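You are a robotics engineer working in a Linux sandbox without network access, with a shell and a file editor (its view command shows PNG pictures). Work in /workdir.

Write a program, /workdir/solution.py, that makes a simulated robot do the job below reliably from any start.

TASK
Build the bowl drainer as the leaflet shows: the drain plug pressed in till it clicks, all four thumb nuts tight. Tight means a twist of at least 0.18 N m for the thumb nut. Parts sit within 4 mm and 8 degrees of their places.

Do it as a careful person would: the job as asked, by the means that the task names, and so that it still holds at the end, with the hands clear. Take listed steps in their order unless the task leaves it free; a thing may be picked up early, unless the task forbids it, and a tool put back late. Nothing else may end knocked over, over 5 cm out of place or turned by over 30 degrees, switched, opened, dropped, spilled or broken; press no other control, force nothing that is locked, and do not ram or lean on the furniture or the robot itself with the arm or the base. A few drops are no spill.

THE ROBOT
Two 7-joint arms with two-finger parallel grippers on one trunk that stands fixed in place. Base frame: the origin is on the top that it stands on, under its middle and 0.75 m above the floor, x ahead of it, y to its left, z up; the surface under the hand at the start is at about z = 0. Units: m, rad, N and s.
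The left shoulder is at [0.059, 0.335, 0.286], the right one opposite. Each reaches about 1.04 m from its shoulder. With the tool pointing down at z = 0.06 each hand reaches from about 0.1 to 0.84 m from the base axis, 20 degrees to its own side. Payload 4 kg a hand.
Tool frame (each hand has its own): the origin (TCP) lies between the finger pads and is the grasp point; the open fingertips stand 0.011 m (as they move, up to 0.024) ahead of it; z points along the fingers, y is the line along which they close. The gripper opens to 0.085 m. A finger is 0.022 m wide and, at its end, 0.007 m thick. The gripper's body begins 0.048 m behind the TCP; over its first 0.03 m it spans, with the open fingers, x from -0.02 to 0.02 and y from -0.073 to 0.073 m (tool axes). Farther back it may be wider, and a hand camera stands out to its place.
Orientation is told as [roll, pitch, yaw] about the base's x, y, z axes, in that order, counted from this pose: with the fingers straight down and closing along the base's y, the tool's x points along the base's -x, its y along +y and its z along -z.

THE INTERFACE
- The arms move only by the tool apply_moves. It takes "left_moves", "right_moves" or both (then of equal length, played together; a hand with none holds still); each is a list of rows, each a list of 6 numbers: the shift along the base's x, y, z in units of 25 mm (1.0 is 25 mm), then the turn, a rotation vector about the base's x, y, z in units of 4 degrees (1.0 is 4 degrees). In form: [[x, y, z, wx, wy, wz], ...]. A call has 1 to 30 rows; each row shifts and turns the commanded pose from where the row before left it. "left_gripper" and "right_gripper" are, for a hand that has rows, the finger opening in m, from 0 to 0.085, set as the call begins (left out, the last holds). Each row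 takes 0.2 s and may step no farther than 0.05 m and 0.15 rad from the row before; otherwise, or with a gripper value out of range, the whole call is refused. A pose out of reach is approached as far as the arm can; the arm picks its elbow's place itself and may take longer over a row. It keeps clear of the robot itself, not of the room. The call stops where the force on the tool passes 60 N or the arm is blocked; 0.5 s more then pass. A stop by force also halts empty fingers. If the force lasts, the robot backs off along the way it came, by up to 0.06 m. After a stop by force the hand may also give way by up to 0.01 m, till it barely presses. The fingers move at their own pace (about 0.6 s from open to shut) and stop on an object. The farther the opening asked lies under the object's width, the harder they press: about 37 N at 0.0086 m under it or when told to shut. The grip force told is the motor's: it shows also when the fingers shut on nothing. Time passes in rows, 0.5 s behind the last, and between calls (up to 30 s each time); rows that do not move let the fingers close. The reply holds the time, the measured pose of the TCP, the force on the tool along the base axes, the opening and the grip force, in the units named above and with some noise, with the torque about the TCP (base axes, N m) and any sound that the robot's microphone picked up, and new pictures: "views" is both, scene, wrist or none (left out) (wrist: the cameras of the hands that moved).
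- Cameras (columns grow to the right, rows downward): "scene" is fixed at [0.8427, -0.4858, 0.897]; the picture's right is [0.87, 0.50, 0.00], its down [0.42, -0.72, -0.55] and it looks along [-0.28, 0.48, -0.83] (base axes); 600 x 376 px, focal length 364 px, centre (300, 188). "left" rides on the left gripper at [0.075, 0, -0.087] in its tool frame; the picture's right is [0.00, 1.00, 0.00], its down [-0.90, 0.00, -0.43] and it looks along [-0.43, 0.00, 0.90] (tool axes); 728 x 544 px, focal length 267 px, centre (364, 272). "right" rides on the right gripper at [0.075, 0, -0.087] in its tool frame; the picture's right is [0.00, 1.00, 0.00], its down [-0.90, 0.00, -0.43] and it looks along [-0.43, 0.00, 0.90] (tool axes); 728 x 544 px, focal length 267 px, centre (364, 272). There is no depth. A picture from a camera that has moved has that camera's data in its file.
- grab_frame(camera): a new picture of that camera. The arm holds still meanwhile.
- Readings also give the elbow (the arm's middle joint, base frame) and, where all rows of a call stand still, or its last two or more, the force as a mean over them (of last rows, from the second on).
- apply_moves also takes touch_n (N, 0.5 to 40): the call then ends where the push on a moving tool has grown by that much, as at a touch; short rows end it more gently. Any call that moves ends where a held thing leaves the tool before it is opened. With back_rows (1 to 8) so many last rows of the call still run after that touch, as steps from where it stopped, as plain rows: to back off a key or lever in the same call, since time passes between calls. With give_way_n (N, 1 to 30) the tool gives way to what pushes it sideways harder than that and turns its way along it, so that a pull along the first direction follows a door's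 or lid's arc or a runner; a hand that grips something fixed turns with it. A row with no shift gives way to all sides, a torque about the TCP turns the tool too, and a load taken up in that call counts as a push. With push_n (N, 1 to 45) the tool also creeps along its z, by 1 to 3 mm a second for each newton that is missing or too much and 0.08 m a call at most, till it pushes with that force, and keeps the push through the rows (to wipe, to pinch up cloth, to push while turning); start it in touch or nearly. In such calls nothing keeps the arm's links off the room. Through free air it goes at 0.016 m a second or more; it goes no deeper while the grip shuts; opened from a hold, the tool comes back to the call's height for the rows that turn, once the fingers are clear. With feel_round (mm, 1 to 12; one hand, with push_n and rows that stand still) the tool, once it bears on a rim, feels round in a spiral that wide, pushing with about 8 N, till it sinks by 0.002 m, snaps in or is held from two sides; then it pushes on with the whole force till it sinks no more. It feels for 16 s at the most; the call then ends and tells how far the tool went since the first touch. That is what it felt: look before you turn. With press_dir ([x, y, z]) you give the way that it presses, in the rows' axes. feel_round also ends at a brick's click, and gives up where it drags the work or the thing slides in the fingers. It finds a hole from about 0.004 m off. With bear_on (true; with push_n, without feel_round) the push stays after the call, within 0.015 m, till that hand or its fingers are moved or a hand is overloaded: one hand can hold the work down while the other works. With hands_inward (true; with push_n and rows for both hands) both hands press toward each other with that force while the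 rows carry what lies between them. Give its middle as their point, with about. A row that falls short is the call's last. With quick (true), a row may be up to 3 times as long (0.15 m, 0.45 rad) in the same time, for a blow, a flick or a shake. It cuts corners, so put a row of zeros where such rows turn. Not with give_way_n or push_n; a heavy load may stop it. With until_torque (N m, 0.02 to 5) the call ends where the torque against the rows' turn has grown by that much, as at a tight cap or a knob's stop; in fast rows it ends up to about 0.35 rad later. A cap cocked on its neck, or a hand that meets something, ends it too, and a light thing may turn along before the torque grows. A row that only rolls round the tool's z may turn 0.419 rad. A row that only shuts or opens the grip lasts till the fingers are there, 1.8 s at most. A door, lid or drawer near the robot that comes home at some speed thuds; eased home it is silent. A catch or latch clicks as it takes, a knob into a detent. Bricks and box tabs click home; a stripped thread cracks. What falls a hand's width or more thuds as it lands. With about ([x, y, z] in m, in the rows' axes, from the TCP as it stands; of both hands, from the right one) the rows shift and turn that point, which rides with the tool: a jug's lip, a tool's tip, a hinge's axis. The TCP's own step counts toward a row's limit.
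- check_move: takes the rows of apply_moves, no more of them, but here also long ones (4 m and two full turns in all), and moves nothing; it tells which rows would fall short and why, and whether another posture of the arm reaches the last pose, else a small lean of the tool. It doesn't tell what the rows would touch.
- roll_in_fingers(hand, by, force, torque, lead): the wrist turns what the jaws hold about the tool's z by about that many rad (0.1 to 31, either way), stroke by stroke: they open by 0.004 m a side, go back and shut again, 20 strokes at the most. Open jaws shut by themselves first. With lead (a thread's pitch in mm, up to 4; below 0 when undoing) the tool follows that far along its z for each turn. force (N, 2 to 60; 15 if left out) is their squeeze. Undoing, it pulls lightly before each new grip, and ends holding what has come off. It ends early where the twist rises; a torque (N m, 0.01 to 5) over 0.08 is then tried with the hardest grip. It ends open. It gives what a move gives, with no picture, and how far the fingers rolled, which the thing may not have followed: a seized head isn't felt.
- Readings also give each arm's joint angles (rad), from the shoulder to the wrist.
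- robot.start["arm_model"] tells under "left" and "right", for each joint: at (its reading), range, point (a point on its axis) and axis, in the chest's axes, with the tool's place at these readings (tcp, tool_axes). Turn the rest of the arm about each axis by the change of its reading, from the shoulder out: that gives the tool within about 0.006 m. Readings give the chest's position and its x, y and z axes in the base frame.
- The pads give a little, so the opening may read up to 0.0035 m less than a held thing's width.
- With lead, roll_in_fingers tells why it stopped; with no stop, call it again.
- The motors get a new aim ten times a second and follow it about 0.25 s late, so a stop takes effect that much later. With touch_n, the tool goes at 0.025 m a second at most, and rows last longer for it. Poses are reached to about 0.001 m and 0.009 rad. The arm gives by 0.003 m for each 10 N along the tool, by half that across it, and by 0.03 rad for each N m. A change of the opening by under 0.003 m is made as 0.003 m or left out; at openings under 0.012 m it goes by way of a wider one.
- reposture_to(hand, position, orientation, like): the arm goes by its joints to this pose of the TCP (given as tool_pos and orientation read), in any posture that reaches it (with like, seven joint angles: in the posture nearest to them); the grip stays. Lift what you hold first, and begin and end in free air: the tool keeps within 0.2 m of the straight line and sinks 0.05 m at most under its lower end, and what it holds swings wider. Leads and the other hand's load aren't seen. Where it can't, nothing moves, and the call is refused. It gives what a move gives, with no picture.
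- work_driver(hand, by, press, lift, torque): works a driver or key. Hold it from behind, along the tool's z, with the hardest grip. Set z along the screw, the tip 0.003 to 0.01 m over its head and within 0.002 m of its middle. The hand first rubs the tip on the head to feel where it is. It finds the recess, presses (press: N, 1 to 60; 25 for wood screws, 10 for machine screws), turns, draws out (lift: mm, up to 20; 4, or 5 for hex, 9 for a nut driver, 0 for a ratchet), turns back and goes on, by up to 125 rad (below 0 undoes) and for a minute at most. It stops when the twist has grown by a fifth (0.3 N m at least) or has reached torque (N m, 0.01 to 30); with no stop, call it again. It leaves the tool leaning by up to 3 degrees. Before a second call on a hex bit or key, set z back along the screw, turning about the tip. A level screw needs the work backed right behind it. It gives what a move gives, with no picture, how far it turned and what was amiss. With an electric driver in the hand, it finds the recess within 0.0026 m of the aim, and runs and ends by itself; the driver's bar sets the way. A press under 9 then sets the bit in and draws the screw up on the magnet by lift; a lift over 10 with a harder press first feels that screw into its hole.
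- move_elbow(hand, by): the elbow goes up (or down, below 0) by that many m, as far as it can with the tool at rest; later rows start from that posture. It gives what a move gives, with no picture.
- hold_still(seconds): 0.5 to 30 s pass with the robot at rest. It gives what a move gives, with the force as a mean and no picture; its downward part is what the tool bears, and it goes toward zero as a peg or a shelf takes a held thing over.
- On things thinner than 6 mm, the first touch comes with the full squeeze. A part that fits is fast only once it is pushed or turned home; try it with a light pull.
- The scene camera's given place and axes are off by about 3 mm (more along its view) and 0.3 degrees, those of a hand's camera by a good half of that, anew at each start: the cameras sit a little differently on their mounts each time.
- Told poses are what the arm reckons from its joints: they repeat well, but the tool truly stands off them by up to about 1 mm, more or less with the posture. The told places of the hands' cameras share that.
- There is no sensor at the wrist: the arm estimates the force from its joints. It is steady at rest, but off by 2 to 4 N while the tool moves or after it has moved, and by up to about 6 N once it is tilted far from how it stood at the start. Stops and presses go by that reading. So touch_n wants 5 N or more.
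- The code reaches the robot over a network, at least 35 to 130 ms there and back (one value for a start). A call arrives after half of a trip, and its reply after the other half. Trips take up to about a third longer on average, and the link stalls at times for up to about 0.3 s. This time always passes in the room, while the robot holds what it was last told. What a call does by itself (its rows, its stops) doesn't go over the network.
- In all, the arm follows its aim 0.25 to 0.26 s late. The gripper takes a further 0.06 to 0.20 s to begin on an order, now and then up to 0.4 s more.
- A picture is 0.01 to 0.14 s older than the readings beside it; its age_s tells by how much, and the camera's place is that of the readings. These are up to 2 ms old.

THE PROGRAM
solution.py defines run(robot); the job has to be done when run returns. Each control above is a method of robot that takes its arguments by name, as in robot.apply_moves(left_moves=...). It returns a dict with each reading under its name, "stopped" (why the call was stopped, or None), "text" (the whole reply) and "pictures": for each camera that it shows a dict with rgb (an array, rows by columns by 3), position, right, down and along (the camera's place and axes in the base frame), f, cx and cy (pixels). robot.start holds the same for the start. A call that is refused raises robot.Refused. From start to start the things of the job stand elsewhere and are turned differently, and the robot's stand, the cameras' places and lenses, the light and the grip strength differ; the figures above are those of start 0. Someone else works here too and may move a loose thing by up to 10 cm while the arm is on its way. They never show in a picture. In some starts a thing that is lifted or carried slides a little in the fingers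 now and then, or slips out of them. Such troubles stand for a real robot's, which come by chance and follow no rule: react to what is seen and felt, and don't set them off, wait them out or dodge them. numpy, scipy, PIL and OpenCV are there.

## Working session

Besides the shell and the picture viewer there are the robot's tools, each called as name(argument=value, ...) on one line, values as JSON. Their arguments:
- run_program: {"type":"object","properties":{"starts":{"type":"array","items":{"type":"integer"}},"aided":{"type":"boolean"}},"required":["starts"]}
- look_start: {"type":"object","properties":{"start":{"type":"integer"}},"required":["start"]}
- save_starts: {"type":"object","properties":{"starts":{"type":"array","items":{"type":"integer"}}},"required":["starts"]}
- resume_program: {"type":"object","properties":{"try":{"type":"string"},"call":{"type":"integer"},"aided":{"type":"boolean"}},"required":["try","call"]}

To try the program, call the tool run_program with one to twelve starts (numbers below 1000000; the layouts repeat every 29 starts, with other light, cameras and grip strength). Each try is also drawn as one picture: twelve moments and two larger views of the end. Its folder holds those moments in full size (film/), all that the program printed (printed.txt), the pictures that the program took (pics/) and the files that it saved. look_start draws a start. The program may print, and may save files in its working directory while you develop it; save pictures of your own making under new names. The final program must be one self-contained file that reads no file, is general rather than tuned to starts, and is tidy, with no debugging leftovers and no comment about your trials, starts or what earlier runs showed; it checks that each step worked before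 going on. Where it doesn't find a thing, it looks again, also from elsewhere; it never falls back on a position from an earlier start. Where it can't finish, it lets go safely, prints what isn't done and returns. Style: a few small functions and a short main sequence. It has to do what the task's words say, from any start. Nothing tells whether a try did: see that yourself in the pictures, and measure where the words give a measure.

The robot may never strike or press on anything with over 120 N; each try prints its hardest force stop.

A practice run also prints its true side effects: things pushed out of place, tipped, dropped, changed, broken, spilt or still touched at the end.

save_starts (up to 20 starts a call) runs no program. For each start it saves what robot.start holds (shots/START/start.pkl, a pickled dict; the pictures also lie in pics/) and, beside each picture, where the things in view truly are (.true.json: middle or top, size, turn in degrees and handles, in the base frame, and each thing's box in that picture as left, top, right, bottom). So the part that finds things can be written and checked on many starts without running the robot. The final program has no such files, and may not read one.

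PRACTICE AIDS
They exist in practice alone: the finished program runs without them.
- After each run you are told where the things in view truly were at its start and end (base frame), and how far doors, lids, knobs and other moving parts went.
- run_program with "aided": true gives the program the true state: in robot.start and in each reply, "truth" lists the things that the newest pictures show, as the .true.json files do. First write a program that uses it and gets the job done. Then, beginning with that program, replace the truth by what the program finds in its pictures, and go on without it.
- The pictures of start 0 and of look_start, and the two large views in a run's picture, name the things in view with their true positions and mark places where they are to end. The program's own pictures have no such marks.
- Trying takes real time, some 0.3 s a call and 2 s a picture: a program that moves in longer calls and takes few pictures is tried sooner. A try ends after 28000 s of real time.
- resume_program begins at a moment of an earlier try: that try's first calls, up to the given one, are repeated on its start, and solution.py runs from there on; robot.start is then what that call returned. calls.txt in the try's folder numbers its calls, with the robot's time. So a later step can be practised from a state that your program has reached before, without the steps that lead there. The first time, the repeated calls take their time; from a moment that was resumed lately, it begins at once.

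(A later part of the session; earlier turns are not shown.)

run_program(starts=[40621,52209])

```text
start 40621: the program ran to its end; ended at 1441 s after 323 calls; force stops 0; side effects: none; picture: runs/019_start40621/film.png
truly, at the start (base frame, m): drip tray middle [0.412, 0.05, 0.021], turned 90.0 degrees; wire hoop middle [0.367, 0.255, 0.04], turned 86.0 degrees; wire hoop middle [0.367, 0.305, 0.04], turned 90.0 degrees; wire hoop middle [0.367, 0.355, 0.04], turned 94.0 degrees; rack leg middle [0.522, -0.283, 0.013], turned -83.0 degrees; rack leg middle [0.572, -0.283, 0.013], turned -83.0 degrees; rack leg middle [0.544, -0.078, 0.013], turned -83.0 degrees; rack leg middle [0.592, -0.078, 0.013], turned -83.0 degrees; wire shelf middle [0.375, -0.319, 0.012], turned 90.0 degrees; side rail middle [0.544, 0.12, 0.013], turned 178.0 degrees; side rail middle [0.592, 0.12, 0.013], turned -178.0 degrees; spoon holder middle [0.464, 0.272, 0.041], turned 69.0 degrees; cross divider middle [0.515, 0.408, 0.048], turned -66.0 degrees; drain plug middle [0.453, 0.34, 0.017], turned 157.0 degrees; thumb nut middle [0.56, 0.243, 0.014], turned 78.0 degrees; thumb nut middle [0.525, 0.499, 0.01], turned -170.0 degrees
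truly, at the end (base frame, m): drip tray middle [0.412, 0.055, 0.021], turned 90.0 degrees; wire hoop middle [0.412, 0.019, 0.046], turned 90.0 degrees; wire hoop middle [0.412, 0.071, 0.046], turned 90.0 degrees; wire hoop middle [0.412, -0.033, 0.046], turned -90.0 degrees; rack leg middle [0.348, -0.085, 0.089], turned -92.0 degrees; rack leg middle [0.476, -0.085, 0.089], turned 87.0 degrees; rack leg middle [0.476, 0.124, 0.089], turned -92.0 degrees; rack leg middle [0.348, 0.125, 0.089], turned 88.0 degrees; wire shelf middle [0.413, 0.02, 0.138], turned 90.0 degrees; side rail middle [0.412, 0.125, 0.15], turned 89.0 degrees; side rail middle [0.413, -0.085, 0.15], turned 90.0 degrees; spoon holder middle [0.378, 0.177, 0.047], turned 90.0 degrees; cross divider middle [0.378, 0.177, 0.058], turned -90.0 degrees; drain plug middle [0.457, 0.177, 0.027], turned 65.0 degrees; thumb nut middle [0.348, -0.085, 0.165], turned -9.0 degrees; thumb nut middle [0.348, 0.125, 0.165], turned 36.0 degrees
Fitted: 3 x wire hoop.
Fitted: 1 x drain plug.
Once more, as the spoon holder lies otherwise than it seemed.
Fitted: 1 x spoon holder.
Fitted: 1 x cross divider.
Fitted: 4 x rack leg.
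Fitted: 1 x wire shelf.
Fitted: 2 x side rail.
Once more, as the thumb nut lies otherwise than it seemed.
Once more, as the thumb nut lies otherwise than it seemed.
Once more, as the thumb nut lies otherwise than it seemed.
Fitted: 4 x thumb nut.

start 52209: the program ran to its end; ended at 1420 s after 316 calls; force stops 0; side effects: none; picture: runs/019_start52209/film.png
truly, at the start (base frame, m): drip tray middle [0.415, 0.049, 0.021], turned 91.0 degrees; wire hoop middle [0.367, 0.254, 0.04], turned 87.0 degrees; wire hoop middle [0.366, 0.304, 0.04], turned 91.0 degrees; wire hoop middle [0.365, 0.354, 0.04], turned 95.0 degrees; rack leg middle [0.529, -0.282, 0.013], turned -83.0 degrees; rack leg middle [0.579, -0.281, 0.013], turned -83.0 degrees; rack leg middle [0.548, -0.077, 0.013], turned -83.0 degrees; rack leg middle [0.596, -0.076, 0.013], turned -83.0 degrees; wire shelf middle [0.409, -0.261, 0.012], turned 92.0 degrees; side rail middle [0.546, 0.121, 0.013], turned 179.0 degrees; side rail middle [0.594, 0.122, 0.013], turned -177.0 degrees; spoon holder middle [0.412, 0.483, 0.041], turned 99.0 degrees; cross divider middle [0.475, 0.365, 0.048], turned 82.0 degrees; drain plug middle [0.63, 0.23, 0.017], turned 98.0 degrees; thumb nut middle [0.516, 0.287, 0.014], turned 68.0 degrees; thumb nut middle [0.636, 0.334, 0.012], turned -104.0 degrees
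truly, at the end (base frame, m): drip tray middle [0.414, 0.054, 0.021], turned 91.0 degrees; wire hoop middle [0.415, -0.033, 0.046], turned 91.0 degrees; wire hoop middle [0.414, 0.071, 0.046], turned 91.0 degrees; wire hoop middle [0.414, 0.019, 0.046], turned -90.0 degrees; rack leg middle [0.352, -0.086, 0.089], turned -90.0 degrees; rack leg middle [0.479, -0.085, 0.089], turned 88.0 degrees; rack leg middle [0.477, 0.125, 0.089], turned -91.0 degrees; rack leg middle [0.349, 0.124, 0.089], turned -92.0 degrees; wire shelf middle [0.414, 0.019, 0.138], turned 91.0 degrees; side rail middle [0.413, 0.124, 0.15], turned 91.0 degrees; side rail middle [0.416, -0.085, 0.15], turned 91.0 degrees; spoon holder middle [0.378, 0.177, 0.047], turned 91.0 degrees; cross divider middle [0.378, 0.177, 0.058], turned 1.0 degrees; drain plug middle [0.458, 0.178, 0.027], turned 110.0 degrees; thumb nut middle [0.352, -0.086, 0.165], turned 5.0 degrees; thumb nut middle [0.479, -0.085, 0.165], turned 130.0 degrees
Fitted: 3 x wire hoop.
Fitted: 1 x drain plug.
Fitted: 1 x spoon holder.
Fitted: 1 x cross divider.
Fitted: 4 x rack leg.
Fitted: 1 x wire shelf.
Fitted: 2 x side rail.
Fitted: 4 x thumb nut.
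```

View /workdir/runs/019_start40621/film.png

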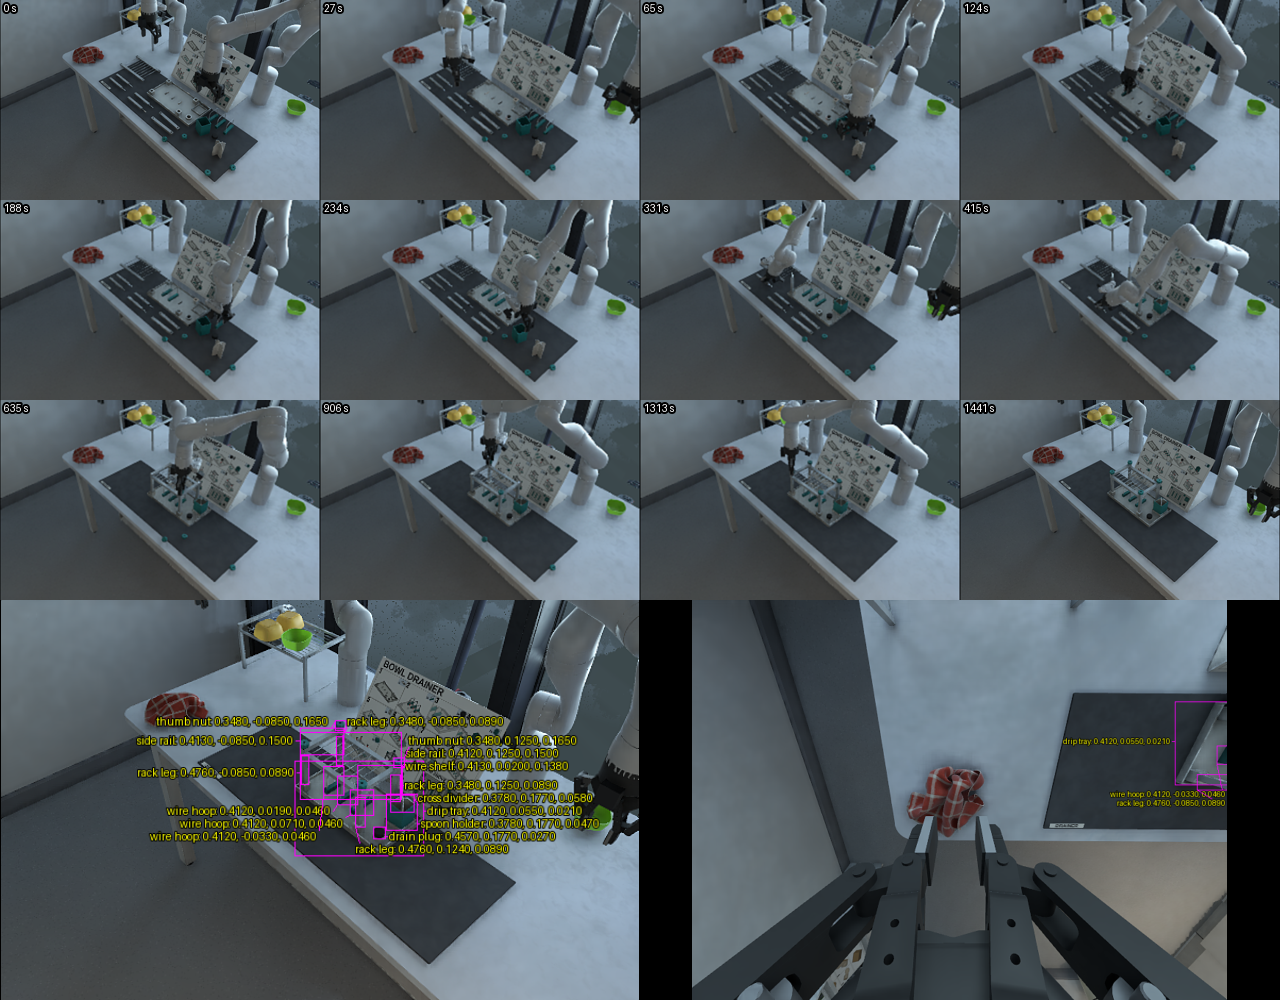

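View /workdir/runs/019_start52209/film.png

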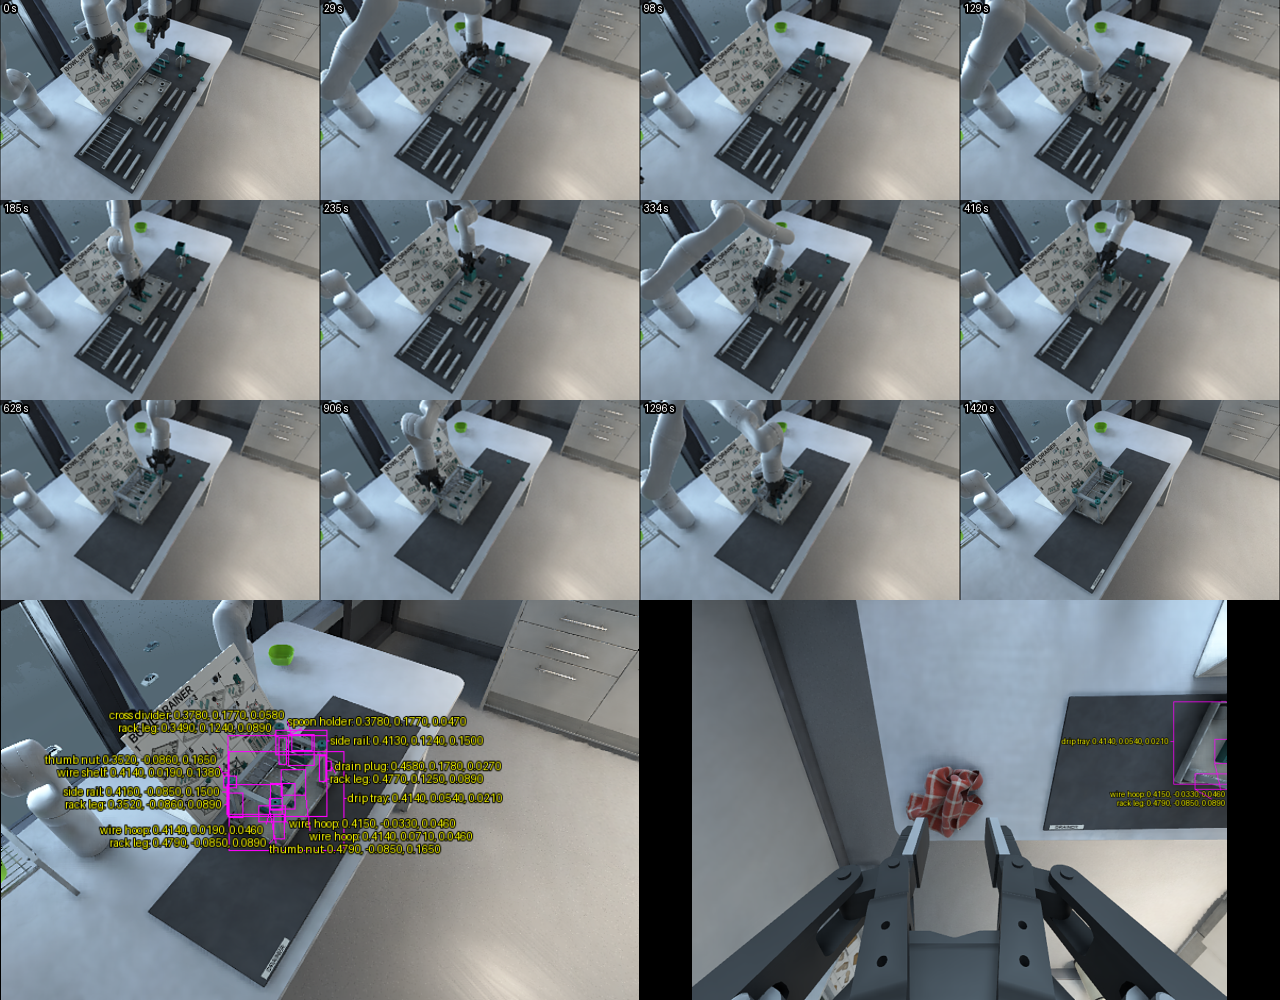

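```bash
cd /workdir; cmp solution.py final_0830.py && echo same; ls runs/019_start40621 runs/019_start40621/film; for s in 40621 52209; do echo == $s; grep -n "roll_in" runs/019_start$s/calls.txt | tr '\n' ';'; echo; ls runs/019_start$s/pics | grep png | tail -4; done
```

```text
same
runs/019_start40621:
calls.txt
film
film.png
pics
printed.txt
solution.py

runs/019_start40621/film:
00_0s.png
01_27s.png
02_65s.png
03_124s.png
04_188s.png
05_234s.png
06_331s.png
07_415s.png
08_635s.png
09_906s.png
10_1313s.png
11_1441s.png
== 40621
239:239 634.6 s roll_in_fingers;240:240 706.0 s roll_in_fingers;241:241 754.6 s roll_in_fingers;257:257 847.2 s roll_in_fingers;258:258 906.4 s roll_in_fingers;259:259 969.0 s roll_in_fingers;284:284 1077.2 s roll_in_fingers;285:285 1150.5 s roll_in_fingers;286:286 1189.8 s roll_in_fingers;315:315 1313.2 s roll_in_fingers;316:316 1385.1 s roll_in_fingers;317:317 1425.0 s roll_in_fingers;
347_left.png
350_left.png
355_left.png
368_left.png
== 52209
234:234 628.3 s roll_in_fingers;235:235 699.5 s roll_in_fingers;236:236 738.6 s roll_in_fingers;253:253 834.6 s roll_in_fingers;254:254 906.2 s roll_in_fingers;255:255 947.4 s roll_in_fingers;275:275 1049.5 s roll_in_fingers;276:276 1121.4 s roll_in_fingers;277:277 1161.6 s roll_in_fingers;309:309 1296.2 s roll_in_fingers;310:310 1355.5 s roll_in_fingers;311:311 1409.1 s roll_in_fingers;
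340_left.png
344_right.png
349_right.png
362_right.png
```

```bash
cd /workdir && python3 - <<'EOF'
import cv2,numpy as np
rows=[]
for s,p,f,box in (('40621','368_left','11_1441s',(260,95,420,230)),('52209','362_right','11_1420s',(190,105,350,240))):
    a=cv2.imread(f'runs/019_start{s}/pics/{p}.png'); b=cv2.imread(f'runs/019_start{s}/film/{f}.png')
    k=b.shape[1]/600; x0,y0,x1,y1=[int(v*k) for v in box]
    b=cv2.resize(b[y0:y1,x0:x1],(645,544),interpolation=cv2.INTER_CUBIC)
    rows.append(np.hstack([a,b]))
im=np.vstack(rows); cv2.imwrite('v/a.png',(255*(im/255)**.7).astype('u1'))
EOF
```

```text
(no output)
```

View /workdir/v/a.png

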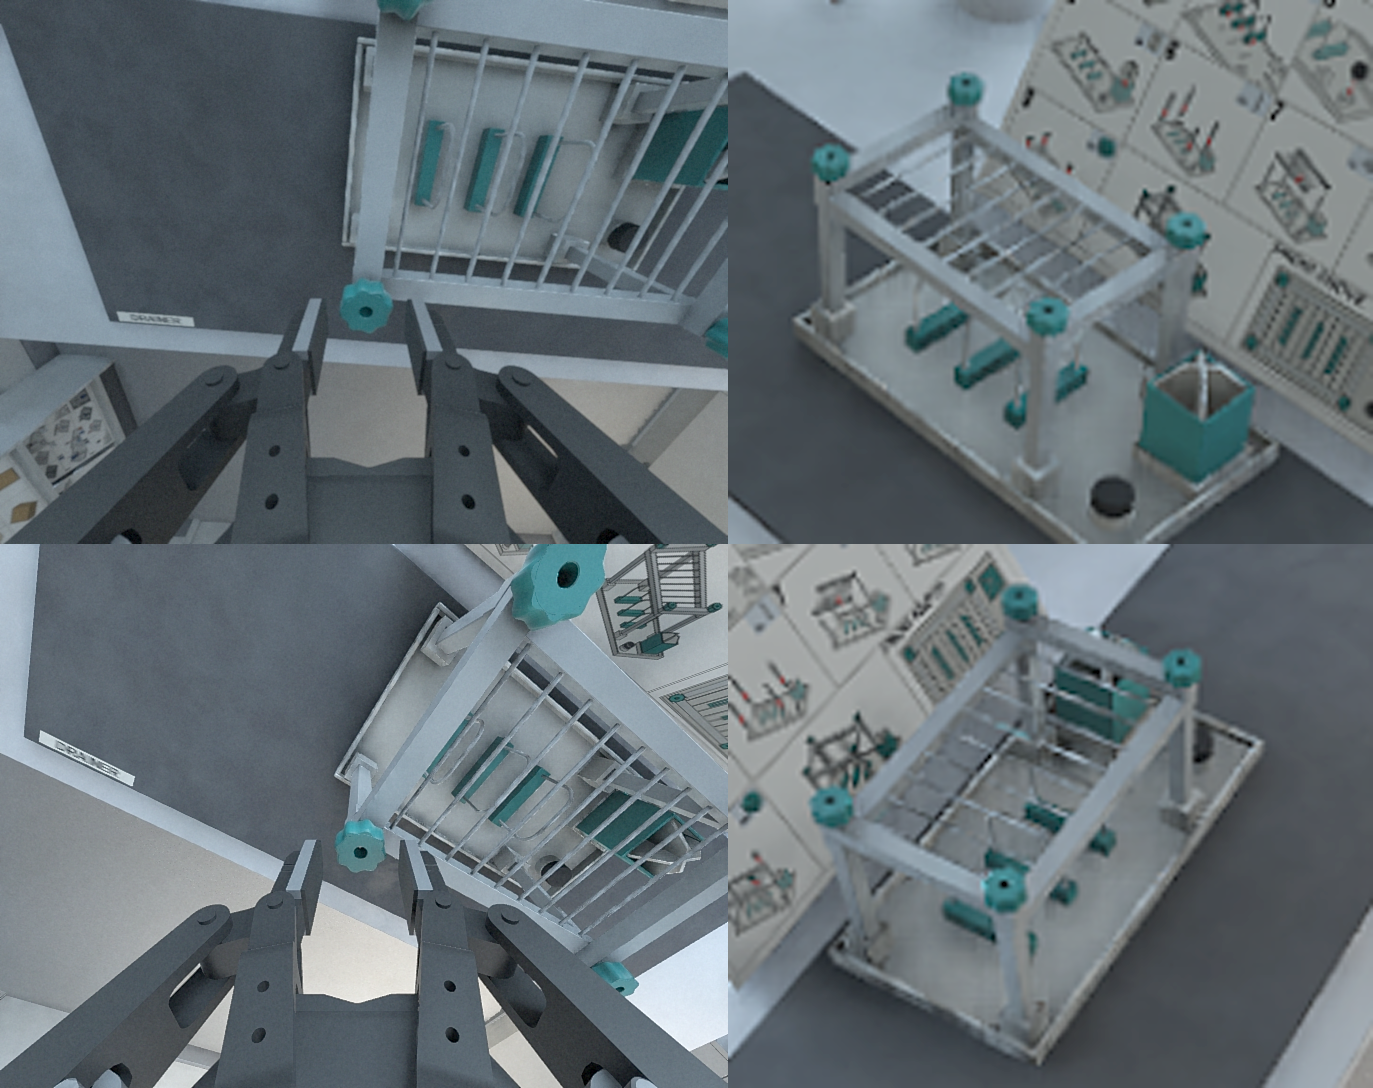

